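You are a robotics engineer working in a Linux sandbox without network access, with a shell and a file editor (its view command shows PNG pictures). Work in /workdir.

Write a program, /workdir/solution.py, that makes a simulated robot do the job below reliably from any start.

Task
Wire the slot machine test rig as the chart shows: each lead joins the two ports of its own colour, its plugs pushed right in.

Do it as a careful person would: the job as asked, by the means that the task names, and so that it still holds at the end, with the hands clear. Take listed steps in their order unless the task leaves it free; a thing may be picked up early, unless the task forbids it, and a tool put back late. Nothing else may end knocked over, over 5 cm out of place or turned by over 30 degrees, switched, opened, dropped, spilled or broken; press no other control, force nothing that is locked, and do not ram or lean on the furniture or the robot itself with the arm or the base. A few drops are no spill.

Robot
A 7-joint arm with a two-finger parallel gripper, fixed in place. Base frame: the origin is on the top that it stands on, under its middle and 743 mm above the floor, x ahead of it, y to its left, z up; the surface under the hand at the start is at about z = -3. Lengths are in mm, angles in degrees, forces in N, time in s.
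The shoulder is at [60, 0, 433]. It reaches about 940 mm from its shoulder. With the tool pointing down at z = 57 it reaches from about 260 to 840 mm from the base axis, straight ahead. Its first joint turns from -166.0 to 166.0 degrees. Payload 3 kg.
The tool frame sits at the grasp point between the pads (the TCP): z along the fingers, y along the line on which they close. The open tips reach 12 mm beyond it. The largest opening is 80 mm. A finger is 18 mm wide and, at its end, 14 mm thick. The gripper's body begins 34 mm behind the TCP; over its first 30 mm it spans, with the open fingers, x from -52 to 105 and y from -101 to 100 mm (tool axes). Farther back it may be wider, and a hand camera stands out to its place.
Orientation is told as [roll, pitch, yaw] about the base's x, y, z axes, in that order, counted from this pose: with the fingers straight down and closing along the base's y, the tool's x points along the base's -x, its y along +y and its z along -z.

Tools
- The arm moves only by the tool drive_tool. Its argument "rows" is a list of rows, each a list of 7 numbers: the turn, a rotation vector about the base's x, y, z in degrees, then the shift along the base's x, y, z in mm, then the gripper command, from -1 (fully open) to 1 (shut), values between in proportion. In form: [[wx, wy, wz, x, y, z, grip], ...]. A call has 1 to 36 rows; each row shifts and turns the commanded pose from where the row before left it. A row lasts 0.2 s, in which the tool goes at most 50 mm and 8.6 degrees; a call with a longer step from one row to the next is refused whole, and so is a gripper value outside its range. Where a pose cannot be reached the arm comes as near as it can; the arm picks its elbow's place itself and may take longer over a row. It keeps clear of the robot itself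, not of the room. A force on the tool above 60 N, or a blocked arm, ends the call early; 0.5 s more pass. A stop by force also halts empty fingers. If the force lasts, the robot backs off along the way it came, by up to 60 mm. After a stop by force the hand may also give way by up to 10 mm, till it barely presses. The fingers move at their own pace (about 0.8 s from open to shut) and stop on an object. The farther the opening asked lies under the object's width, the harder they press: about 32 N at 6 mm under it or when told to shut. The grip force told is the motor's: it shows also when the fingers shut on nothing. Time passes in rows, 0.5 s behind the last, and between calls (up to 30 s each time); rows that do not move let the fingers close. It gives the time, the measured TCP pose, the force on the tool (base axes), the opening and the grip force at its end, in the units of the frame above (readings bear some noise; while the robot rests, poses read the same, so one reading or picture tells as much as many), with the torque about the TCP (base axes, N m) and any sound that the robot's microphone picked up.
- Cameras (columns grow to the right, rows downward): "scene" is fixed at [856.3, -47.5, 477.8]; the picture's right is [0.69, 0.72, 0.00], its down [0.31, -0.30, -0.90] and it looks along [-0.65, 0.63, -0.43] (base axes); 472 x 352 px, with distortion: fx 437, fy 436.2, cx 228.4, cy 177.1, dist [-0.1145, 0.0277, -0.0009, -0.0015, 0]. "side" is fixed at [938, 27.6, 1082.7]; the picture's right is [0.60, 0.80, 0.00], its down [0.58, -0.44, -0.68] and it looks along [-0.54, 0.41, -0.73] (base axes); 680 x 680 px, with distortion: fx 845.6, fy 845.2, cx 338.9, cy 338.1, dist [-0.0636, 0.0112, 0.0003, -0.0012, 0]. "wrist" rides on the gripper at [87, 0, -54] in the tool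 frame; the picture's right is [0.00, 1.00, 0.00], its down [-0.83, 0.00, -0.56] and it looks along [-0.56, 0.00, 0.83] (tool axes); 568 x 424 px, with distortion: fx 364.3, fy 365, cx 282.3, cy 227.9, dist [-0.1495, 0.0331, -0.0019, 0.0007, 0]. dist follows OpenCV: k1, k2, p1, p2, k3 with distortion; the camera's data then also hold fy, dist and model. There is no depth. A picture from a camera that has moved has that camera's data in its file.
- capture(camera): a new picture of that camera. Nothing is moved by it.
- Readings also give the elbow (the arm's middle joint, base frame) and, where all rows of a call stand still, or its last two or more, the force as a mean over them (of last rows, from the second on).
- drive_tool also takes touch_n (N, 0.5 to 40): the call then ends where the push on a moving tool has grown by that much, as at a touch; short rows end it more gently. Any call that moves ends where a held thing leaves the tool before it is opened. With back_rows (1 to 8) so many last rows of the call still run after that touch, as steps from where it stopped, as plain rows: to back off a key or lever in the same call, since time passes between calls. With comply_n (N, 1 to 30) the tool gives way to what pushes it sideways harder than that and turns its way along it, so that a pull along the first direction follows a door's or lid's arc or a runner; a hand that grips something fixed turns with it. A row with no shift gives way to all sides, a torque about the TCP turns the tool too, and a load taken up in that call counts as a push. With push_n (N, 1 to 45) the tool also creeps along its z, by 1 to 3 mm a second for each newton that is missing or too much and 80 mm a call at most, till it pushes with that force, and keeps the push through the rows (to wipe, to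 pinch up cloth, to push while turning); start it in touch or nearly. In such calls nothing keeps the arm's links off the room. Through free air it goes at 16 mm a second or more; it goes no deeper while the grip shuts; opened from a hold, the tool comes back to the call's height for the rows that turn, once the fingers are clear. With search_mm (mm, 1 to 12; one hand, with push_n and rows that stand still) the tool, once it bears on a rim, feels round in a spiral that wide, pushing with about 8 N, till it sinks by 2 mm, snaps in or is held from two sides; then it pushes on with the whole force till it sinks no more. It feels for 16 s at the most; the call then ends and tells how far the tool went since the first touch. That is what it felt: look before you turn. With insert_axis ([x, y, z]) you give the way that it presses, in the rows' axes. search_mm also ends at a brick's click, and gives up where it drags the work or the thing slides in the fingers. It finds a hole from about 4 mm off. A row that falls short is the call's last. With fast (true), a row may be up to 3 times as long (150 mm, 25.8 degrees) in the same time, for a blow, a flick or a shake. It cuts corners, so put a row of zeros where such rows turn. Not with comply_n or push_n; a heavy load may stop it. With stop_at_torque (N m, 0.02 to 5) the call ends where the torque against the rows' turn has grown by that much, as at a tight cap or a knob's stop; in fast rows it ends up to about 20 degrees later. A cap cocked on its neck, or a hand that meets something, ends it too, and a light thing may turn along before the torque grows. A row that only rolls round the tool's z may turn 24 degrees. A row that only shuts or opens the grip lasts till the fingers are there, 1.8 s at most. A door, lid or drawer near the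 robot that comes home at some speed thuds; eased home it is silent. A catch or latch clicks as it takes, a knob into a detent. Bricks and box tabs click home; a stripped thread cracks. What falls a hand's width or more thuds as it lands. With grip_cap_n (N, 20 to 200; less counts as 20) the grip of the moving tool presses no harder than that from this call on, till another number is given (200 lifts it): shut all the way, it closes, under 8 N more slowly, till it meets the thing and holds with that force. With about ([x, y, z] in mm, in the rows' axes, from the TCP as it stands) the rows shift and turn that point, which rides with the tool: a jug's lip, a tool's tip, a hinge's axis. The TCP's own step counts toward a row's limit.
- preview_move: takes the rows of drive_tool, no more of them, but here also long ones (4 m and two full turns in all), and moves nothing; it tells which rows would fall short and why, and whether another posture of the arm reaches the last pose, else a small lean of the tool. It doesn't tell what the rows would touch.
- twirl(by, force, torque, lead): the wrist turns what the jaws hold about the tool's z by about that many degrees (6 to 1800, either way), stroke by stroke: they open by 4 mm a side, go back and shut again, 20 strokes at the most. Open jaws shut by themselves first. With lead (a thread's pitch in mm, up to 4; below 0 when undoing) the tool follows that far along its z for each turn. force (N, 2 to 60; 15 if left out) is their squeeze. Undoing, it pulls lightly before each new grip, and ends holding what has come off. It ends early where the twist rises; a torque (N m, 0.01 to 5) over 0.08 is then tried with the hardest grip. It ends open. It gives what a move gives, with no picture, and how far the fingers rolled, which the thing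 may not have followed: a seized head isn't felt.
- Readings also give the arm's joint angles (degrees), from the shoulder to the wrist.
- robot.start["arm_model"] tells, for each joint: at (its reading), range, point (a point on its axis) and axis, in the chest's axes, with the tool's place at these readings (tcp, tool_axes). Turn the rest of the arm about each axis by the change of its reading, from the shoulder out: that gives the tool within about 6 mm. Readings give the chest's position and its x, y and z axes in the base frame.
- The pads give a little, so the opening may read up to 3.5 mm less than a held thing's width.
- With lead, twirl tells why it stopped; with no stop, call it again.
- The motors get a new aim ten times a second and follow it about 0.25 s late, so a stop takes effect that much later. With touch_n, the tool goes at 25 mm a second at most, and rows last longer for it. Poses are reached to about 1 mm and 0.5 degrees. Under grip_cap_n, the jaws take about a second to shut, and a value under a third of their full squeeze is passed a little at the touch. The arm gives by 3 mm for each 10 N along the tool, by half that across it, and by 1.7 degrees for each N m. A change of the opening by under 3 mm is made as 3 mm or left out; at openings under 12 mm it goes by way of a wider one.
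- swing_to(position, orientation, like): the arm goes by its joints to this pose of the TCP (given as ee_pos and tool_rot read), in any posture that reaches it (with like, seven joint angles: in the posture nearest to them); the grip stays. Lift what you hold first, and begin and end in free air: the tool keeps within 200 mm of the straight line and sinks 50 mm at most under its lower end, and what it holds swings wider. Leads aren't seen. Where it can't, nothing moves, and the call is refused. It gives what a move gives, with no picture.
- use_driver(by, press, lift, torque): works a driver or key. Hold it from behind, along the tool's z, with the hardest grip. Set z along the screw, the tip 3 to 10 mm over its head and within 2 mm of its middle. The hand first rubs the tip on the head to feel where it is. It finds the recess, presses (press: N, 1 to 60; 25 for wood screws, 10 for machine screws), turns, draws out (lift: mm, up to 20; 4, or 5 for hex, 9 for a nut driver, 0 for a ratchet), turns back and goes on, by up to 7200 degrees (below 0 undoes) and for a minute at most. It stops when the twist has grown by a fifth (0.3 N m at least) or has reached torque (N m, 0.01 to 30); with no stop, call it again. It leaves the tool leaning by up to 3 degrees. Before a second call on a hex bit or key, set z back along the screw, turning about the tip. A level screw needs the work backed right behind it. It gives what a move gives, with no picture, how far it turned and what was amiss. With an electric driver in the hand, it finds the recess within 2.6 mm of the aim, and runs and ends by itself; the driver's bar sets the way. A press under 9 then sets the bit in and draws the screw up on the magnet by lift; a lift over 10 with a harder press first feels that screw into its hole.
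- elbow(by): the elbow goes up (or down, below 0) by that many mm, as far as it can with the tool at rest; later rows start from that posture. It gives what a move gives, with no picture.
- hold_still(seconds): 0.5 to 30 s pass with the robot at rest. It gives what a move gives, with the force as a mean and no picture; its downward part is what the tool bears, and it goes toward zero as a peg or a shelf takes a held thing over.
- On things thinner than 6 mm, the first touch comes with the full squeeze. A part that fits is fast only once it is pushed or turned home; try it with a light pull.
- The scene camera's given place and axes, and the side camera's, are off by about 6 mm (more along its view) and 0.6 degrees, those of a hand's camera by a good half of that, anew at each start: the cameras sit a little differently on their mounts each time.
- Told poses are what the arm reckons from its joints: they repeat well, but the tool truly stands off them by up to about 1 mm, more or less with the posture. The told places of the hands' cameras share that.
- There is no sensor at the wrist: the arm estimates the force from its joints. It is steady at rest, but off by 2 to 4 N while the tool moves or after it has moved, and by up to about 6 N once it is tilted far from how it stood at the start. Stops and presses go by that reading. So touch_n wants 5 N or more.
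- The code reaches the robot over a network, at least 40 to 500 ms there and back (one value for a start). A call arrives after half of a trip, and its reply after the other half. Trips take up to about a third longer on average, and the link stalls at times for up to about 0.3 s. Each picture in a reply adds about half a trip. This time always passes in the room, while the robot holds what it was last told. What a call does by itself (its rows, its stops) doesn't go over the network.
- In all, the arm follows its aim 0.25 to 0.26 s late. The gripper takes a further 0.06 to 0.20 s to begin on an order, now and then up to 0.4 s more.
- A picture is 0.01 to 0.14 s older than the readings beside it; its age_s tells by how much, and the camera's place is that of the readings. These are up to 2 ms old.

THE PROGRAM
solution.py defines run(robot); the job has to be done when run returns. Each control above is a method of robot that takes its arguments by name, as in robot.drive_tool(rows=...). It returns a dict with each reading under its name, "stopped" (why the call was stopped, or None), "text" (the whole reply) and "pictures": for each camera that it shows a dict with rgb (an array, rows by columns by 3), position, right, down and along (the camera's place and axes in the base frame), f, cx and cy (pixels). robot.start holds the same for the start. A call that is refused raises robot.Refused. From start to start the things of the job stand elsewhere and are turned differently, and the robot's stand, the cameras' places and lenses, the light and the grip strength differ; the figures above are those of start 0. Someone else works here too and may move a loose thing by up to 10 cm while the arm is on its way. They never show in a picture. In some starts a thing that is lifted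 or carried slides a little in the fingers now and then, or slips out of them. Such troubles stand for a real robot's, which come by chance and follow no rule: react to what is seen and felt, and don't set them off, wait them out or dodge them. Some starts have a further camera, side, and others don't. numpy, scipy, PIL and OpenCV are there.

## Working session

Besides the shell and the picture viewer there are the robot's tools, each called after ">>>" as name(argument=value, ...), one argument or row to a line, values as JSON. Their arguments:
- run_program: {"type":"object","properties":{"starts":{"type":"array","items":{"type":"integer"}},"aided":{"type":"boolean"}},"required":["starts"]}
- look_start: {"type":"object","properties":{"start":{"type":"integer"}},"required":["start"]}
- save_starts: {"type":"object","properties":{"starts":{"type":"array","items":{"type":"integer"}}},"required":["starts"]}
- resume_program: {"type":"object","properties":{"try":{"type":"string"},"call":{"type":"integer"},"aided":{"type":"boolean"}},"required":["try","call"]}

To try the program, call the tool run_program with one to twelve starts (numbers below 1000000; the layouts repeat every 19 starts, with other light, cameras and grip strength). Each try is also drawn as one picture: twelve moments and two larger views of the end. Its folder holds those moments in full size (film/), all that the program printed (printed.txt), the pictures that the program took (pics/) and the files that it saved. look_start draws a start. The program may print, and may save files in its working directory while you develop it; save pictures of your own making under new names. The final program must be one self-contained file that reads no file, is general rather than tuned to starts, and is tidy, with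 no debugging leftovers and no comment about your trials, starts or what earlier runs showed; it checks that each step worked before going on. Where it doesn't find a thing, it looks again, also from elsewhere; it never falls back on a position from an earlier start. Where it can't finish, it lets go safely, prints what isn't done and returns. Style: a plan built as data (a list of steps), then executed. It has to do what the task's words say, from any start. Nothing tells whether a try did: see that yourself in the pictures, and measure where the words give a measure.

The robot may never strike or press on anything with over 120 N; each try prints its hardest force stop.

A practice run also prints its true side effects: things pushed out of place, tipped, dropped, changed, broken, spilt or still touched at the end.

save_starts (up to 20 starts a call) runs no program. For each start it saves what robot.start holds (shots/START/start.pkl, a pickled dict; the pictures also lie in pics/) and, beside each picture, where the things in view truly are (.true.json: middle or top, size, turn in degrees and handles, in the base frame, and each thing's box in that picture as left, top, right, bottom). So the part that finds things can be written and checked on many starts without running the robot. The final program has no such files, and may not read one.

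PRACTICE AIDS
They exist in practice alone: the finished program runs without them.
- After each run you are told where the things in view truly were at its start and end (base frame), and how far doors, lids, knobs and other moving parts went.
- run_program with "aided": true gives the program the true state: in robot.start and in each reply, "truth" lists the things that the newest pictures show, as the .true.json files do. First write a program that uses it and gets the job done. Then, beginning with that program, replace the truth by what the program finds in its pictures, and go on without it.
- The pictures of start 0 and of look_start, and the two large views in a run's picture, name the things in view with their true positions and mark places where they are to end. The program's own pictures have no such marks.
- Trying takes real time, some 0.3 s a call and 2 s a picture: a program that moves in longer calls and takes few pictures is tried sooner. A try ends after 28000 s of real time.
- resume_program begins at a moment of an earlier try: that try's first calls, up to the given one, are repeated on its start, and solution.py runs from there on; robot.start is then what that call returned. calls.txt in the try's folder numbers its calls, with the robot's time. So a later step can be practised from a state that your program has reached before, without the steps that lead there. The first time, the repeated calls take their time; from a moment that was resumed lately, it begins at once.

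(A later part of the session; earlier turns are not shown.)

```bash
cd /workdir && wc -l src/* && cat src/a_geometry* src/b_vision*
```

```text
  127 src/a_geometry.py
  411 src/b_vision.py
  251 src/c_arm.py
  771 src/d_job.py
   57 src/e_plan.py
 1617 total
"""Wires the slot machine test rig: every lead into the two ports of its own colour.

Lengths are in mm, angles in degrees, forces in N. The rig's own frame has its origin on the table under
the middle of the hub's face: u runs along the faces to the right, n into them, h up.
"""
import contextlib
import functools
import itertools
from collections import namedtuple

import cv2
import numpy as np
from scipy.optimize import least_squares
from scipy.spatial.transform import Rotation

# The rig: colours, the ports' nominal places along u, and the sizes of its parts.
COLOURS = {"yellow": (235, 195, 40), "red": (205, 45, 45), "blue": (45, 105, 200), "green": (50, 155, 65)}
PORTS = {
    ("yellow", "hub"): -72, ("red", "hub"): -24, ("blue", "hub"): 24, ("green", "hub"): 72,
    ("red", "unit"): -345, ("yellow", "unit"): -205, ("green", "unit"): 205, ("blue", "unit"): 345,
}
DEVICES = {
    "red": (96, 100, 48), "yellow": (86, 100, 56), "hub": (198, 100, 52), "green": (90, 104, 60), "blue": (110, 60, 50),
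}
HOLES = {"yellow": (13.0, 9.0), "red": (6.0, 6.0), "blue": (13.5, 5.5), "green": (13.0, 9.0)}
FIELD = (32.0, 24.0)
TAB = (28.0, 10.0)
TAB_SETBACK = 9.0
PORT_HEIGHT = 30.0
HUB_HEIGHT = 52.0
APRON = 250.0

# A plug: length, width and height of its body and of its nose.
BODY = np.array([34.0, 19.0, 14.0])
RELIEF = 8.4
CABLE = 4.0
NOSES = {"yellow": (12.0, 12.0, 8.0), "red": (9.0, 5.0, 5.0), "blue": (8.0, 12.5, 4.5), "green": (12.0, 12.0, 8.0)}

# The way of a cable out of its port: toward the lead's other port, and along n.
CABLE_BEND = np.array([(0, -20), (0, -35), (0, -50), (0, -65), (3, -80), (10, -95), (22, -107)])

UP = np.array([0.0, 0.0, 1.0])
SIGNS = np.array(list(itertools.product((-1, 1), repeat=3)))


class Setback(Exception):
    """A step went otherwise than planned."""


# ---------------------------------------------------------------- geometry

def flat(angle):
    return np.array([np.cos(np.radians(angle)), np.sin(np.radians(angle)), 0.0])


def bearing(vector):
    return float(np.degrees(np.arctan2(vector[1], vector[0])))


def wrap(angle):
    return (angle + 180.0) % 360.0 - 180.0


def turn(axis, angle):
    return Rotation.from_rotvec(np.multiply.outer(angle, axis), degrees=True).as_matrix()


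def rotation_between(first, second):
    return Rotation.from_matrix(second @ first.T).as_rotvec(degrees=True)


def hand_axes(heading, lean=0.0, roll=0.0):
    """Tool axes with the camera toward a heading, the hand leant back from it and rolled about it."""
    return turn(UP, heading) @ turn(flat(0), roll) @ turn(flat(90), -lean) @ np.diag([1.0, -1.0, -1.0])


class Pose:
    """A place and three axes (as columns). A plug's x runs to its nose."""

    def __init__(self, pos, axes):
        self.pos, self.axes = np.array(pos, float), np.array(axes, float)

    heading = property(lambda self: bearing(self.axes[:, 0]))
    pitch = property(lambda self: -float(np.degrees(np.arcsin(self.axes[2, 0]))))
    inverse = property(lambda self: Pose(-self.pos @ self.axes, self.axes.T))

    def __matmul__(self, other):
        return Pose(self.apply(other.pos), self.axes @ other.axes)

    def __add__(self, shift):
        return Pose(self.pos + shift, self.axes)

    def apply(self, points):
        return np.asarray(points, float) @ self.axes.T + self.pos

    def nudged(self, change, pivot=0.0):
        """The pose after a shift along its own axes and a turn about a point on its x."""
        spin = turn(change[3:], 1)
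        return self @ Pose(change[:3] + pivot * (flat(0) - spin[:, 0]), spin)


ORIGIN = Pose(np.zeros(3), np.eye(3))


class Box:
    """A box between two corners that are given in a pose's axes."""

    def __init__(self, pose, low, high):
        self.pose, self.middle, self.half = pose, np.add(low, high) / 2, np.abs(np.subtract(high, low)) / 2

    corners = property(lambda self: self.pose.apply(self.middle + SIGNS * self.half))

    def distance(self, points):
        return (np.abs(self.pose.inverse.apply(points) - self.middle) - self.half).max(-1)


def plane(origin, first, second, half_first, half_second, step):
    a = np.arange(-round(half_first / step), round(half_first / step) + 1) * step
    b = np.arange(-round(half_second / step), round(half_second / step) + 1) * step
    return origin + a[None, :, None] * first + b[:, None, None] * second


def skin(low, high, step):
    """Points all over the surface of a box."""
    lines = [np.linspace(a, b, int(abs(b - a) / step) + 2) for a, b in zip(low, high)]
    points = np.stack(np.meshgrid(*lines), -1).reshape(-1, 3)
    return points[((points == low) | (points == high)).any(1)]


# ---------------------------------------------------------------- pictures

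def opponent(rgb):
    """Brightness, red against green and warm against blue, on a log scale."""
    v = np.log(np.asarray(rgb, np.float32) + 12)
    return np.stack([v.mean(-1), v[..., 0] - v[..., 1], (v[..., 0] + v[..., 1]) / 2 - v[..., 2]], -1)


class View:
    """A picture with its camera, corrected for how the camera really sits on its mount."""

    def __init__(self, picture, mount=np.zeros(6)):
        self.rgb = picture["rgb"]
        u, _, vt = np.linalg.svd(np.array([picture["right"], picture["down"], picture["along"]], float))
        self.eye = np.array(picture["position"], float) + mount[:3] @ (u @ vt)
        self.axes = Rotation.from_rotvec(mount[3:], degrees=True).as_matrix() @ u @ vt
        self.focal = np.array([picture["f"], picture.get("fy", picture["f"])])
        self.centre = np.array([picture["cx"], picture["cy"]])
        self.dist = np.array(picture.get("dist", np.zeros(5)), float)
        self.tints = None

    def pixels(self, points):
        q = (np.asarray(points, float) - self.eye) @ self.axes.T
        depth = np.maximum(q[..., 2], 1e-3)
        x, y = np.clip(q[..., 0] / depth, -1.3, 1.3), np.clip(q[..., 1] / depth, -1.3, 1.3)
        k1, k2, p1, p2, k3 = self.dist
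        r = x * x + y * y
        gain = 1 + r * (k1 + r * (k2 + r * k3))
        bent = np.stack([x * gain + 2 * p1 * x * y + p2 * (r + 2 * x * x),
                         y * gain + p1 * (r + 2 * y * y) + 2 * p2 * x * y], -1)
        return bent * self.focal + self.centre

    def sample(self, image, points):
        px = self.pixels(points).astype(np.float32)
        height, width = image.shape[:2]
        inside = (px[..., 0] >= 0) & (px[..., 0] <= width - 1) & (px[..., 1] >= 0) & (px[..., 1] <= height - 1)
        return cv2.remap(image, px[..., 0], px[..., 1], cv2.INTER_LINEAR, borderMode=cv2.BORDER_REPLICATE), inside

    def tint(self, colour):
        """How far each pixel leans to a lead's colour."""
        if self.tints is None:
            light, red, warm = np.moveaxis(opponent(cv2.GaussianBlur(np.float32(self.rgb), (0, 0), 0.9)), -1, 0)
            self.tints = {
                "yellow": warm + 0.25 * (light - 4.5) - 2 * np.maximum(np.abs(red - 0.12) - 0.15, 0),
                "red": red,
                "blue": np.minimum(-warm, 0.5 * red - warm + 0.1),
                "green": np.minimum(-red, warm - 0.5 * red + 0.1),
            }
        return self.tints[colour]

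    def blank(self, colour, boxes):
        """Takes what some boxes hide out of a colour's picture."""
        mask = np.zeros(self.rgb.shape[:2], np.uint8)
        for box in boxes:
            points = box.pose.apply(skin(box.middle - box.half, box.middle + box.half, 5))
            sights = (points - self.eye) @ self.axes.T
            points = points[np.abs(sights[:, :2]).max(1) < 1.2 * sights[:, 2]]
            if len(points) > 2:
                cv2.fillConvexPoly(mask, cv2.convexHull(np.int32(self.pixels(points))), 1)
        self.tint(colour)[mask > 0] = np.nan


# ---------------------------------------------------------------- finding the rig

def rounded_box(grid, size, radius):
    q = np.abs(grid[..., :2]) - np.array(size) / 2 + radius
    distance = np.linalg.norm(np.maximum(q, 0), axis=-1) + np.minimum(q.max(-1), 0) - radius
    return np.clip(0.5 - distance / 0.8, 0, 1).astype(np.float32)


def peak(scores):
    """The best score and its place from the middle, to a part of a cell."""
    row, col = np.unravel_index(scores.argmax(), scores.shape)
    if row in (0, scores.shape[0] - 1) or col in (0, scores.shape[1] - 1):
        return 0.0, np.zeros(2)
    offset = []
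    for index, line in ((col, scores[row]), (row, scores[:, col])):
        a, b, c = line[index - 1:index + 2]
        offset.append(index + 0.5 * (a - c) / min(a - 2 * b + c, -1e-9) - (len(line) - 1) / 2)
    return float(scores.max()), np.array(offset)


def find_hub(view, centre, reach, step=4.0):
    """The place that looks most like the hub's top, as (score, middle of its face, heading)."""
    top = np.full((96, 196, 3), 225, np.uint8)
    top[58:88, 13:184] = 140
    top[33:42, 14:94] = 130
    for k, rgb in enumerate(COLOURS.values()):
        top[4:14, 12 + 48 * k:40 + 48 * k] = rgb
    weights = np.float32([1, 1.5, 1.5])
    pattern = cv2.GaussianBlur(opponent(top), (0, 0), 1.5) * weights
    pattern = cv2.resize(pattern, None, fx=1 / step, fy=1 / step, interpolation=cv2.INTER_AREA)
    image = opponent(cv2.GaussianBlur(view.rgb, (0, 0), 0.8)) * weights
    origin = np.array([centre[0], centre[1], HUB_HEIGHT])
    level, seen = view.sample(image, plane(origin, flat(0), flat(90), reach, reach, step))
    level = level + np.random.default_rng(0).normal(0, 0.04, level.shape).astype(np.float32)
    seen = cv2.erode(seen.astype(np.uint8), np.ones((15, 15), np.uint8))
    size, middle = level.shape[0], (level.shape[0] - 1) / 2
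    rows, cols = pattern.shape[:2]
    found = []
    for angle in range(0, 360, 4):
        spin = cv2.getRotationMatrix2D((middle, middle), angle, 1)
        turned = cv2.warpAffine(level, spin, (size, size), borderMode=cv2.BORDER_REFLECT)
        scores = cv2.matchTemplate(turned, pattern, cv2.TM_CCOEFF_NORMED)
        scores *= cv2.warpAffine(seen, spin, (size, size))[rows // 2:, cols // 2:][:scores.shape[0], :scores.shape[1]]
        _, score, _, (col, row) = cv2.minMaxLoc(scores)
        front = origin + step * turn(UP, angle) @ [col + (cols - 1) / 2 - middle, row - 0.5 - middle, 0]
        found.append((score, front * [1, 1, 0], angle + 90.0))
    return max(found, key=lambda hit: hit[0])


def find_mark(view, centre, right, up, colour, size, hole, reach, step=0.4):
    """The score and the pixel of a coloured tab, or of a port's field with its hole."""
    half = np.array(size) / 2 + 3
    grid = plane(np.zeros(3), flat(0), flat(90), *half, step)
    pattern = rounded_box(grid, size, 2.5 if hole else 0.5)
    if hole:
        pattern = pattern - rounded_box(grid, hole, 3.0 if hole[0] == hole[1] else 0.3)
    hue = opponent(COLOURS[colour])[1:]
    image = opponent(view.rgb)[..., 1:] @ (hue / np.linalg.norm(hue))
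    patch, seen = view.sample(image, plane(centre, right, up, *(half + reach), step))
    scores = cv2.matchTemplate(patch, pattern, cv2.TM_CCOEFF_NORMED)
    scores[cv2.matchTemplate(np.float32(~seen), np.ones_like(pattern), cv2.TM_CCORR) > 0.5] = 0
    score, offset = peak(scores)
    return score, view.pixels(centre + step * (offset[0] * right + offset[1] * up))


class Rig:
    """The row of devices and the wrist camera's seat, fitted together to all sightings of the coloured marks."""

    def __init__(self, front, heading):
        self.guess = np.r_[np.zeros(6), front, heading, np.zeros(8)]
        self.spread = np.r_[[4.0] * 3, [0.4] * 3, 30, 30, 12, 5, [25.0, 2.5] * 4]
        self.state = self.guess.copy()
        self.sightings = []

    mount = property(lambda self: self.state[:6])
    heading = property(lambda self: self.state[9])
    frame = property(lambda self: Pose(self.state[6:9], turn(UP, self.heading - 90)))
    table = property(lambda self: self.state[8])
    along = property(lambda self: flat(self.heading - 90))
    inward = property(lambda self: flat(self.heading))
    station = property(lambda self: Pose(self.point(0, -110, 340), hand_axes(self.heading, 20)))

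    def point(self, u, n, h):
        return self.state[6:9] + u * self.along + n * self.inward + h * UP

    def local(self, points):
        return self.frame.inverse.apply(points)

    def mark(self, colour, kind):
        if kind == "tab":
            return self.point(PORTS[colour, "hub"], TAB_SETBACK, HUB_HEIGHT)
        shift = self.state[10:].reshape(4, 2)[list(COLOURS).index(colour)] * (kind == "unit")
        return self.point(PORTS[colour, kind] + shift[0], shift[1], PORT_HEIGHT)

    def seat(self, port):
        """The pose of a plug that is right in."""
        return Pose(self.mark(*port) - BODY[0] / 2 * self.inward, turn(UP, self.heading))

    def overhang(self, port, place):
        """How far a port's plug and cable, once they are in, are in the way of fingers at a place: 0 to 1."""
        mate = PORTS[port[0], "hub"] + PORTS[port[0], "unit"] - PORTS[port]
        path = CABLE_BEND * [np.sign(mate - PORTS[port]), 1] + [PORTS[port], 0]
        return float(np.clip((55 - np.linalg.norm(path - self.local(place)[:2], axis=1).min()) / 20, 0, 1))

    def boxes(self):
        """The devices and the chart behind them."""
        boxes = [Box(self.frame, (-300, 110, -50), (300, 400, 280))]
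        for name, (width, depth, height) in DEVICES.items():
            u, n, _ = np.zeros(3) if name == "hub" else self.local(self.mark(name, "unit"))
            boxes.append(Box(self.frame, (u - width / 2 - 3, n, -50), (u + width / 2 + 3, n + depth, height + 2)))
        return boxes

    def sight(self, picture, colour, kind, reach):
        shape = (self.inward, colour, TAB, None) if kind == "tab" else (UP, colour, FIELD, HOLES[colour])
        score, pixel = find_mark(View(picture, self.mount), self.mark(colour, kind), self.along, *shape, reach)
        if score > 0.58:
            self.sightings.append((picture, colour, kind, pixel))
        return score > 0.58

    def misfit(self, state):
        self.state = state
        pictures = {id(sighting[0]): sighting[0] for sighting in self.sightings}
        views = {key: View(picture, self.mount) for key, picture in pictures.items()}
        errors = [views[id(picture)].pixels(self.mark(colour, kind)) - pixel
                  for picture, colour, kind, pixel in self.sightings]
        return np.concatenate(errors + [0.5 * (state - self.guess) / self.spread])

    def solve(self):
        self.state = least_squares(self.misfit, self.state, loss="soft_l1", x_scale=self.spread).x


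# ---------------------------------------------------------------- finding plugs

Plug = namedtuple("Plug", "colour pose view", defaults=[None])

# How far a plug may be off its guessed pose: along and about its own x, y and z, turning about x = pivot.
# Only the outline ahead of x = rear counts.
Freedom = namedtuple("Freedom", "spread pivot rear")
LYING = Freedom((8, 8, 0.5, 1, 1, 25), 0, -30)
TIPPED = Freedom((8, 8, 1, 15, 3, 25), 0, -30)
RAISED = Freedom((3, 3, 3, 6, 10, 5), 15, -30)
TAKEN = Freedom((4, 1.5, 0.05, 0.1, 0.1, 1.5), 0, -8)
HELD = Freedom((0.05, 1.5, 4, 1, 0.1, 1.5), 0, -8)
HELD_BEHIND = Freedom((0.3, 1, 0.6, 1, 4, 4), -19, -18)
PLUGGED = Freedom((6, 2, 0.3, 0.3, 0.3, 4), 0, -30)
HANGING = Freedom((4, 1.5, 2, 0.5, 8, 6), 22, -30)


def plug_parts(colour):
    """Corner points of a plug's three convex parts: rounded body, strain relief and nose."""
    octant = np.array([v for v in np.ndindex(3, 3, 3) if max(v) == 2], float)
    body = SIGNS[:, None] * (BODY / 2 - 2 + 2 * octant / np.linalg.norm(octant, axis=1, keepdims=True))
    ring = np.array([[0, *flat(angle)[:2]] for angle in range(0, 360, 30)])
    relief = np.r_[4.5 * ring - [16, 0, 0], 2.75 * ring - [29, 0, 0]]
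    nose = SIGNS * np.array(NOSES[colour]) / 2 + [(BODY[0] + NOSES[colour][0]) / 2, 0, 0]
    return body.reshape(-1, 3), relief, nose


def plug_boxes(plug):
    return [Box(plug.pose, part.min(0) - 30 * UP, part.max(0)) for part in plug_parts(plug.colour)]


def contour(view, pose, colour):
    """Points of a plug that lie on its coloured outline in a view, and the outward directions in the picture."""
    parts = plug_parts(colour)
    pixels = [view.pixels(pose.apply(part)).astype(np.float32) for part in parts]
    hulls = [cv2.convexHull(px, returnPoints=False)[:, 0] for px in pixels]
    facing = pose.inverse.apply(view.eye)[0] > BODY[0] / 2
    points, normals = [], []
    for k, count, covers in ((0, 60, (1, 2) if facing else (1,)), (1, 20, (0,))):
        loop = np.r_[hulls[k], hulls[k][0]]
        sides = np.diff(pixels[k][loop], axis=0)
        run = np.r_[0, np.cumsum(np.linalg.norm(sides, axis=1) + 1e-6)]
        stops = np.linspace(0, run[-1], count, endpoint=False)
        spots = np.stack([np.interp(stops, run, column) for column in parts[k][loop].T], 1)
        keep = spots[:, 0] > -28
        for other in covers:
            shape = pixels[other][hulls[other]]
            keep &= [cv2.pointPolygonTest(shape, px.tolist(), True) < -1.5 for px in view.pixels(pose.apply(spots))]
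        points.append(spots[keep])
        normals.append(sides[np.searchsorted(run, stops[keep], "right") - 1, ::-1] * [1, -1])
    if facing:
        _, width, height = NOSES[colour]
        root = np.array([[BODY[0] / 2, y, height / 2] for y in range(-4, 5, 2) if abs(y) < width / 2 - 1])
        across = view.pixels(pose.apply(root + [0, 1, 0])) - view.pixels(pose.apply(root))
        points.append(root)
        normals.append(across[:, ::-1] * [-1, 1])
    normals = np.concatenate(normals)
    return np.concatenate(points), normals / (np.linalg.norm(normals, axis=1, keepdims=True) + 1e-9)


def edges(image, pixels, normals, reach):
    """Where an image falls off most along each direction, and by how much (nan outside the picture)."""
    offsets = np.arange(-reach - 2, reach + 2.01, 0.5)
    spots = (pixels[:, None] + offsets[:, None] * normals[:, None]).astype(np.float32)
    profile = cv2.remap(image, spots[..., 0], spots[..., 1], cv2.INTER_LINEAR, borderValue=np.nan)
    fall = np.nan_to_num(profile[:, :-4] - profile[:, 4:])
    index = 1 + (fall * np.exp(-0.5 * (offsets[2:-2] / (reach + 1)) ** 2))[:, 1:-1].argmax(1)
    before, best, after = (fall[np.arange(len(fall)), index + k] for k in (-1, 0, 1))
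    shift = np.clip(0.5 * (before - after) / np.minimum(before - 2 * best + after, -1e-6), -1, 1)
    return offsets[2:-2][index] + 0.5 * shift, np.where(np.isnan(profile).any(1), np.nan, best)


def fit_plug(views, colour, guess, freedom):
    """Lays a plug's outline on pictures. Gives the share of it that was found, and the pose."""
    change, spread = np.zeros(6), np.array(freedom.spread, float)
    for margin in (6, 5, 3, 2, 1.5):
        pose, *nearby = (guess.nudged(change + step, freedom.pivot) for step in 0.1 * np.eye(7, 6, -1))
        sightings = []
        for view in views:
            points, normals = contour(view, pose, colour)
            points, normals = points[points[:, 0] > freedom.rear], normals[points[:, 0] > freedom.rear]
            if len(points) < 15:
                return 0.0, guess
            reach = margin * view.focal[0] / np.linalg.norm(guess.pos - view.eye)
            pixels = view.pixels(pose.apply(points))
            offset, fall = edges(view.tint(colour), pixels, normals, max(2.0, reach))
            if np.isfinite(fall).sum() < 15:
                return 0.0, guess
            moved = np.array([view.pixels(other.apply(points)) for other in nearby])
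            sightings.append((points, offset, fall, ((moved - pixels) * normals).sum(2).T / 0.1))
        points, offset, fall, slopes = map(np.concatenate, zip(*sightings))
        trust = weight = np.clip(np.nan_to_num(fall) / max(0.6 * np.nanmedian(fall), 0.07), 0, 1) ** 2
        for _ in range(5):
            step = np.linalg.solve(slopes.T * trust @ slopes + np.diag(spread ** -2),
                                   slopes.T * trust @ offset - change / spread ** 2)
            miss = (offset - slopes @ step) / (0.5 + 0.15 * reach)
            trust = weight / (1 + miss ** 2)
        change += step
    seen = np.isfinite(fall)
    found, (x, y, _) = (weight * (np.abs(miss) < 2))[seen], points[seen].T
    zones = [x < -18, (x > -18) & (x < -14), (np.abs(x) < 14) & (y > 0), (np.abs(x) < 14) & (y < 0), x > 14]
    shares = [found[zone].mean() for zone in zones if zone.any()]
    return float(np.mean(shares) + min(shares)) / 2, guess.nudged(change, freedom.pivot)


def best_fit(views, colour, guesses, freedom):
    return max((fit_plug(views, colour, guess, freedom) for guess in guesses), key=lambda fit: fit[0])


def fit_lying(view, colour, guesses):
    """Fits a plug on the table, flat or tipped toward its side. Gives the score and its pose as if it lay flat."""
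    score, pose = best_fit([view], colour, guesses, LYING)
    if score < 0.7:
        tipped = [guess.nudged(np.r_[0, 0, 3, roll, 0, 0]) for guess in guesses for roll in (90, 35, -35)]
        other_score, other = best_fit([view], colour, tipped, TIPPED)
        if other_score - 0.1 > score:
            score, pose = other_score - 0.1, other
    return score, Pose([*pose.pos[:2], guesses[0].pos[2]], turn(UP, pose.heading))


def fit_raised(views, colour, pose):
    """A plug may lie on another or be propped up by its cable. Gives that pose if it fits clearly better, or None."""
    guesses = [pose.nudged(np.r_[0, 0, lift, 0, pitch, 0], RAISED.pivot)
               for lift, pitch in ((0, 8), (14, 0), (14, -20))]
    score, other = fit_plug(views, colour, best_fit(views, colour, guesses, RAISED)[1], RAISED)
    differs = abs(other.pitch) > 7 or other.pos[2] > pose.pos[2] + 3.5
    if differs and other.pos[2] > pose.pos[2] and score > max(fit_plug(views, colour, pose, LYING)[0] + 0.07, 0.5):
        return Pose(other.pos, turn(UP, other.heading) @ turn(flat(90), other.pitch))
    return None


class Overview:
    """One picture laid flat on the table: the plugs that lie there and the spots that each lead covers."""

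    STEP = 1.5

    def __init__(self, view, rig, hidden):
        self.view = view
        height = view.eye[2] - rig.table
        centre = view.eye - view.axes[2] * height / min(view.axes[2, 2], -0.5)
        reach = min(height, 300)
        self.grid = plane(np.r_[centre[:2], rig.table + 6], flat(0), flat(90), reach, reach, self.STEP)
        inward = rig.local(self.grid)[..., 1]
        seen = np.uint8(view.sample(view.rgb, self.grid)[1] & (inward < 40))
        for box in hidden:
            rays = np.maximum(box.corners, [-np.inf, -np.inf, rig.table]) - view.eye
            shadow = view.eye + rays * (6 - height) / np.minimum(rays[:, 2:], -10)
            cv2.fillConvexPoly(seen, cv2.convexHull(np.int32((shadow - self.grid[0, 0])[:, :2] / self.STEP)), 0)
        self.seen = seen > 0
        self.covered, self.plugs = {}, {}
        disc = cv2.getStructuringElement(cv2.MORPH_ELLIPSE, (7, 7))
        top = self.seen & (inward > -200)
        for colour, least in (("yellow", 0.1), ("red", 0.12), ("blue", -0.1), ("green", -0.1)):
            image = view.sample(view.tint(colour), self.grid)[0]
            ground = cv2.medianBlur(np.uint8(np.clip(100 * (image + 1), 0, 255)), 45) / 100 - 1
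            ground = np.maximum(ground, max(least, np.median(image[top]) if top.any() else least))
            rise = np.float32(np.maximum(image - ground, 0) * (self.seen & (image > least + 0.25)))
            self.covered[colour] = rise > 0.25
            solid = cv2.morphologyEx(rise, cv2.MORPH_OPEN, disc) * (inward > -APRON)
            self.plugs[colour] = self.fit_blobs(colour, solid)

    def fit_blobs(self, colour, solid):
        bumps = cv2.GaussianBlur(np.minimum(solid, 0.5), (0, 0), 6 / self.STEP)
        found = []
        for _ in range(5):
            row, col = np.unravel_index(bumps.argmax(), bumps.shape)
            if bumps[row, col] < 0.08:
                break
            cv2.circle(bumps, (int(col), int(row)), int(20 / self.STEP), 0, -1)
            near = np.linalg.norm(self.grid - self.grid[row, col], axis=-1) < 24
            blob = self.grid[near & (solid > solid[row, col] / 2)]
            if len(blob) < 20:
                continue
            heading = bearing(np.linalg.eigh(np.cov(blob.T))[1][:, -1])
            fits = []
            for extras in ((0, 180), (45, 90, 135, 225, 270, 315)):
                if all(score < 0.7 for score, _ in fits):
                    guesses = [Pose(blob.mean(0) + UP, turn(UP, heading + extra)) for extra in extras]
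                    fits.append(fit_lying(self.view, colour, guesses))
            found.append(max(fits, key=lambda fit: fit[0]))
        plugs = []
        for score, pose in sorted(found, key=lambda fit: -fit[0]):
            if score > 0.48 and all(np.linalg.norm(pose.pos - other.pose.pos) > 15 for other in plugs):
                plugs.append(Plug(colour, pose, self.view))
        return plugs

    def level(self, z):
        """The points at another height that the camera sees in line with the grid's."""
        rays = self.grid - self.view.eye
        return self.view.eye + rays * (z - self.view.eye[2]) / rays[..., 2:]

    def lookup(self, mask, points):
        """Which points lie on a mask, as the camera sees them."""
        corner, rays = self.grid[0, 0] - self.view.eye, points - self.view.eye
        cells = np.round((rays * corner[2] / rays[..., 2:] - corner)[..., :2] / self.STEP).astype(int)
        inside = ((cells >= 0) & (cells < len(mask))).all(-1)
        cells = np.clip(cells, 0, len(mask) - 1)
        return mask[cells[..., 1], cells[..., 0]] * inside

    def trace(self, plug):
        """Points along a plug's cable, as far as it can be followed."""
        ridge = cv2.GaussianBlur(np.float32(self.covered[plug.colour]), (0, 0), 1.5)
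        ray = plug.pose.apply([-26, 0, 0]) - self.view.eye
        course = [self.view.eye + ray * (self.grid[0, 0, 2] - 4 - self.view.eye[2]) / ray[2]]
        heading, bends, lost = plug.pose.heading + 180, np.arange(-40, 41, 5), 0
        while len(course) < 130 and lost < 6:
            probes = course[-1] + np.multiply.outer([6, 6, 11, 16], [flat(heading + bend) for bend in bends])
            marks = self.lookup(ridge, probes).mean(0) * np.cos(np.radians(bends))
            lost = 0 if marks.max() > 0.08 else lost + 1
            heading += 0 if lost else bends[marks.argmax()]
            course.append(course[-1] + 6 * flat(heading))
        return np.array(course[:len(course) - lost])

    def others(self, colour):
        """The spots covered by the leads of the other colours."""
        return np.any([mask for other, mask in self.covered.items() if other != colour], 0)
```

```bash
cd /workdir && cat src/c_arm* src/e_plan*
```

```text
# ---------------------------------------------------------------- the arm

CAMERA = np.array([87.0, 0.0, -54.0])
CAMERA_TILT = 34.0
GAPE = 27.0
LIGHT, FIRM = 20, 200
PALM = np.concatenate([skin(low, high, 12) for low, high in (
    ((-21, -101, -100), (21, 101, -34)), ((-28, -50, -100), (28, 50, -60)), ((-52, -25, -83), (-27, 25, -47)),
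    ((70, -18, -85), (110, 18, -47)), ((20, -18, -90), (70, 18, -62)))])
FINGER = np.concatenate([skin((-9, 0, -10), (9, 14, 12), 4), skin((-10, 0, -34), (10, 25, -12), 8)])


def fingers(width):
    finger = FINGER + [0, width / 2, 0]
    return np.r_[finger, finger * [1, -1, 1]]


def clearance(hand, boxes, width=GAPE):
    points = hand.apply(np.r_[PALM, fingers(width)])
    return min((box.distance(points).min() for box in boxes if box.distance(hand.pos) < 170), default=np.inf)


def viewpoint(target, axes, distance, angle=CAMERA_TILT):
    """The hand's pose that has a point at a distance from the camera and at an angle to the fingers."""
    sight = np.array([-np.sin(np.radians(angle)), 0, np.cos(np.radians(angle))])
    return Pose(target - axes @ (CAMERA + distance * sight), axes)


class Arm:
    """Moves between poses of the tool, and tells which poses can be reached."""

    def __init__(self, robot):
        self.robot = robot
        self.reading = robot.start
        self.model = {key: np.array(value, float) for key, value in robot.start["arm_model"].items()}
        self.chest = np.array(robot.start["chest position"], float)
        self.shoulder = self.chest + self.model["point"][1]
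        self.grip = -1.0
        self.squeeze = FIRM
        self.aim = None
        self.sounds = ""

    width = property(lambda self: self.reading["gripper_width"])
    force = property(lambda self: np.array(self.reading["wrist_force"], float))
    overturned = property(lambda self: abs(self.reading["joint angles"][4]) > 115)

    @property
    def pose(self):
        spin = Rotation.from_euler("xyz", self.reading["tool_rot"], degrees=True).as_matrix()
        return Pose(self.reading["ee_pos"], spin @ hand_axes(180))

    def forward(self, joints):
        spin, shift = np.tile(np.eye(3), (len(joints), 1, 1)), np.tile(self.chest, (len(joints), 1))
        points, axes = [], []
        for point, axis, angle in zip(self.model["point"], self.model["axis"], (joints - self.model["at"]).T):
            points.append(spin @ point + shift)
            axes.append(spin @ axis)
            spin = spin @ turn(axis / np.linalg.norm(axis), angle)
            shift = points[-1] - spin @ point
        tcp, tool = spin @ self.model["tcp"] + shift, spin @ self.model["tool_axes"].T
        return tcp, tool, np.stack(points, 1), np.stack(axes, 1)

    def postures(self, poses):
        """The joint angles for poses, with the elbow up, and which of them leave room in every joint."""
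        places, frames = np.array([pose.pos for pose in poses]), np.array([pose.axes for pose in poses])
        out = places - self.shoulder
        joints = np.tile([0.0, 35, 0, 115, 0, 35, 0], (len(poses), 1))
        joints[:, 0] = np.degrees(np.arctan2(out[:, 1], out[:, 0]))
        joints[:, 6] = wrap(joints[:, 0] - np.degrees(np.arctan2(frames[:, 1, 1], frames[:, 0, 1])) + 135) - 45
        for _ in range(25):
            tcp, tool, points, axes = self.forward(joints)
            twist = Rotation.from_matrix(frames @ tool.transpose(0, 2, 1)).as_rotvec()
            error = np.c_[places - tcp, 300 * twist, -20 * np.radians(joints[:, 2])]
            upright = np.broadcast_to(20 * np.eye(7)[:, 2:3], (len(poses), 7, 1))
            slopes = np.concatenate([np.cross(axes, tcp[:, None] - points), 300 * axes, upright], 2)
            change = np.linalg.solve(slopes @ slopes.transpose(0, 2, 1) + 300 * np.eye(7), slopes @ error[..., None])
            joints += np.clip(np.degrees(change[..., 0]), -15, 15)
            joints[:, 3] = np.maximum(joints[:, 3], 36)
        room = np.minimum(joints - self.model["range"][:, 0], self.model["range"][:, 1] - joints)
        there = np.linalg.norm(error[:, :6], axis=1) < 1.0
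        return joints, there & (joints[:, 1] > -22) & (room > [10, 2, 10, 2, 10, 4, 10]).all(1)

    def reachable(self, poses):
        return self.postures(poses)[1]

    def rows(self, poses, step, pace):
        """Rows through poses, turning the way that keeps the last joint in the middle of its range."""
        here, wrist, rows = self.pose, self.reading["joint angles"][6], []
        for there in poses:
            wrist += wrap(bearing(there.pos - self.shoulder) - bearing(here.pos - self.shoulder))
            yaw = wrap(bearing(there.axes[:, 1]) - bearing(here.axes[:, 1]))
            if abs(yaw) > 30:
                yaw = min((yaw - 360, yaw, yaw + 360), key=lambda yaw: abs(wrist - yaw - self.model["range"][6].mean()))
            tip = Rotation.from_matrix(turn(UP, -yaw) @ there.axes @ here.axes.T).as_rotvec(degrees=True)
            shift = there.pos - here.pos
            count = int(np.ceil(max(1, np.linalg.norm(shift) / step, (abs(yaw) + np.linalg.norm(tip)) / pace)))
            spins = [Rotation.from_matrix(turn(UP, yaw * k / count) @ turn(tip, k / count)) for k in range(count + 1)]
            rows += [[*(b * a.inv()).as_rotvec(degrees=True).tolist(), *(shift / count).tolist(), self.grip]
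                     for a, b in zip(spins, spins[1:])]
            here, wrist = there, wrist - yaw
        return rows

    def allows(self, *poses):
        """Whether the robot itself finds nothing against a way through these poses."""
        try:
            return "would fall short" not in self.robot.preview_move(rows=self.rows(poses, 200, 60)[:36])
        except self.robot.Refused:
            return False

    def drive(self, rows, **options):
        """Runs rows. Gives why they were stopped, or None."""
        for first in range(0, len(rows), 36):
            self.reading = self.robot.drive_tool(rows=rows[first:first + 36], grip_cap_n=self.squeeze, **options)
            self.sounds += str(self.reading.get("heard", ""))
            if self.reading["stopped"]:
                return self.reading["stopped"]
        return None

    def move(self, *poses, step=40.0, pace=7.0, **options):
        return self.drive(self.rows(poses, step, pace), **options)

    def swing(self, pose):
        """Goes to a pose by the joints, into the plain posture."""
        angles = Rotation.from_matrix(pose.axes @ hand_axes(180).T).as_euler("xyz", degrees=True)
        joints = self.postures([pose])[0][0].tolist()
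        self.reading = self.robot.swing_to(position=pose.pos.tolist(), orientation=angles.tolist(), like=joints)

    def raise_elbow(self):
        self.reading = self.robot.elbow(by=150)

    def off(self, pose):
        return np.linalg.norm(self.pose.pos - pose.pos)

    def strain(self, spin, shift):
        """Moves the arm's aim, which lies ahead of the tool while it pushes."""
        aim = self.aim or self.pose
        stopped = self.drive([[*spin.tolist(), *shift.tolist(), self.grip]])
        self.aim = None if stopped else Pose(aim.pos + shift, turn(spin, 1) @ aim.axes)
        return stopped

    def relax(self):
        """Takes the aim back to where the tool is."""
        if self.aim:
            row = np.r_[rotation_between(self.aim.axes, self.pose.axes), self.pose.pos - self.aim.pos]
            self.drive([[*(0.19 * row).tolist(), self.grip]] * 5)
        self.aim = None

    def stay(self, count=1, **options):
        return self.drive([[0, 0, 0, 0, 0, 0, self.grip]] * count, **options)

    def open(self, width):
        grip = 1 - width / 40.0
        if grip != self.grip:
            self.grip = grip
            self.stay()

    def picture(self, camera="wrist"):
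        return self.robot.capture(camera=camera)["pictures"][camera]


# ---------------------------------------------------------------- grasps

class Grasp(namedtuple("Grasp", "lean roll flip along rise yaw")):
    """A way to take a lying plug by its sides.

    The hand leans back over the cable, rolls about the plug and, flipped, has its camera at the rear.
    The TCP lies `along` ahead of the body's middle, and the fingers end `rise` higher than they could.
    Where room is short, the hand comes down askew by `yaw`.
    """

    span, taper, freedom = BODY[1], 0.0, HELD
    gape = property(lambda self: GAPE + 0.45 * abs(self.yaw))
    closing = property(lambda self: self.hold)
    entry = property(lambda self: self.landing + 35 * UP)

    @property
    @functools.cache
    def hold(self):
        """The hand's pose in the plug's axes."""
        lean, roll = np.radians([abs(self.lean), abs(self.roll)])
        reach = 12 * np.cos(lean) + 9 * np.sin(lean)
        tip = 14 * np.sin(roll) + max(0.0, 1.2 - abs(self.roll) / 12) + self.rise
        half = self.span / 2 + 1.5 * np.sin(roll)
        side = half * np.cos(roll) - reach * np.sin(roll) - self.span / 2
        height = tip + half * np.sin(roll) + reach * np.cos(roll) - BODY[2] / 2
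        axes = hand_axes(self.yaw, self.lean, self.roll) @ turn(UP, 180 * self.flip)
        return Pose([self.along, np.sign(self.roll) * side, height], axes)

    @property
    def landing(self):
        """Where the open fingers come down."""
        return self.hold + (self.gape - self.span) / 2 * np.sin(np.radians(abs(self.roll))) * UP

    @property
    def squeeze(self):
        """A hard grip of a rolled hand would twist the plug out."""
        return LIGHT if abs(self.roll) > 7 else FIRM

    @property
    def firm(self):
        """Whether it keeps the plug level and bears the push into a port."""
        return not self.yaw and not self.roll and -10 <= self.along <= 4 and self.lean >= 0

    @property
    def cost(self):
        lean = abs(self.lean - 22) / 12 if not self.roll else 1.5 + abs(self.lean) / 6
        place = abs(self.along + 4) / 4 + 0.4 * self.rise
        return lean + place + abs(self.roll) / 2.5 + 5 * self.flip + abs(self.yaw) / 3


class CableGrasp(Grasp):
    """A way to take a cable from the table."""

    span, gape, squeeze = CABLE, 17.0, LIGHT
    cost = property(lambda self: abs(self.lean) / 3 + abs(self.roll))


class RearGrasp(namedtuple("RearGrasp", "roll flip")):
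    """A way to hold a plug in a port by its round strain relief.

    The fingers bear on the back of the body, and the hand may roll, which takes it farther.
    """

    span, taper, freedom, gape, squeeze = RELIEF, 3.7, HELD_BEHIND, 18.0, FIRM
    landing = property(lambda self: self.hold + [-3, 0, 0])
    closing = property(lambda self: self.hold + [0.7, 0, 0])
    entry = property(lambda self: self.landing + -20 * self.hold.axes[:, 2])

    @property
    def hold(self):
        axes = hand_axes(0, 0, self.roll) @ turn(UP, 180 * self.flip)
        return Pose([-BODY[0] / 2 - 9, 0, 0] - 4 * axes[:, 2], axes)


def either_way(*angles):
    return [side * angle for angle in angles for side in (1, -1)]


def all_grasps():
    rolls = [0] + either_way(3, 6, 9, 12, 15, 18, 21)
    square = itertools.product((-12, 0, 6, 14, 22, 30, 38), rolls, (0, 1), (-4, -9, 2, 9, -14, -19), (0, 4.5), [0])
    askew = itertools.product((0, 14, 30), [0] + either_way(6, 12, 16), [0], (-4, -12), (0, 4.5), either_way(12, 24))
    grasps = [Grasp(*values) for values in itertools.chain(square, askew)]
    return sorted((grasp for grasp in grasps if not grasp.rise or abs(grasp.roll) < 8), key=lambda grasp: grasp.cost)


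GRASPS = all_grasps()
CABLE_GRASPS = [CableGrasp(lean, 0, flip, 0, -1.6, 0) for lean in (0, 6, -6, 14, -14) for flip in (0, 1)]
REAR_GRASPS = [RearGrasp(roll, flip) for flip in (0, 1) for roll in [0] + either_way(*range(4, 31, 2))]


# ---------------------------------------------------------------- the plan

# A step names a method of the job, its arguments, and how often it is tried.
Step = namedtuple("Step", "action args tries")

MEASURING = [
    Step("find_rig", (), 2),
    Step("measure_hub", (0, 55, 220, 25), 1),
    Step("measure_hub", (-35, 45, 220, 22), 1),
    Step("measure_hub", (0, 5, 200, 20), 1),
    Step("measure_hub", (50, 45, 220, 22), 1),
    *[Step("measure_port", ((colour, "unit"),), 1) for colour in ("yellow", "red", "green", "blue")],
]
SCANNING = [Step("scan", (u,), 1) for u in (250, 0, -250)]
CHECKING = [Step("connect", (port,), 3) for port in reversed(PORTS)]
FINISHING = CHECKING + [Step("straighten", (port,), 1) for port in PORTS] + 2 * CHECKING + [Step("withdraw", (), 2)]


def wiring(ports):
    return [step for port in ports for step in (Step("make_room", (port,), 2), Step("connect", (port,), 8))]


def execute(job, plan):
    """Runs steps; after a setback the hand is freed and the step tried again. Gives why steps were given up."""
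    setbacks, reasons = (Setback, job.robot.Refused, np.linalg.LinAlgError, cv2.error), {}
    for step in plan:
        for _ in range(step.tries):
            try:
                getattr(job, step.action)(*step.args)
                reasons.pop(step.args, None)
                break
            except setbacks as setback:
                reasons[step.args] = str(setback)
            with contextlib.suppress(*setbacks):
                job.recover()
        if job.rig is None:
            break
    return reasons


def run(robot):
    """Ports at the end of the arm's reach come first, while the hub is empty. The last stage mends what is amiss."""
    job = Job(robot)
    execute(job, MEASURING)
    if job.rig is None:
        print("Not done: no lead is wired, since the rig was not found.")
        return
    remote = list(filter(job.remote, PORTS))
    execute(job, SCANNING + (wiring(remote) + SCANNING if remote else []))
    reasons = execute(job, wiring(job.port_order()) + FINISHING)
    for colour, kind in PORTS:
        if (colour, kind) not in job.home:
            print(f"Not done: the {colour} plug at the {kind};", reasons.get(((colour, kind),), "it came out again"))
    if len(job.home) == len(PORTS):
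        print("All eight plugs are in.")
```

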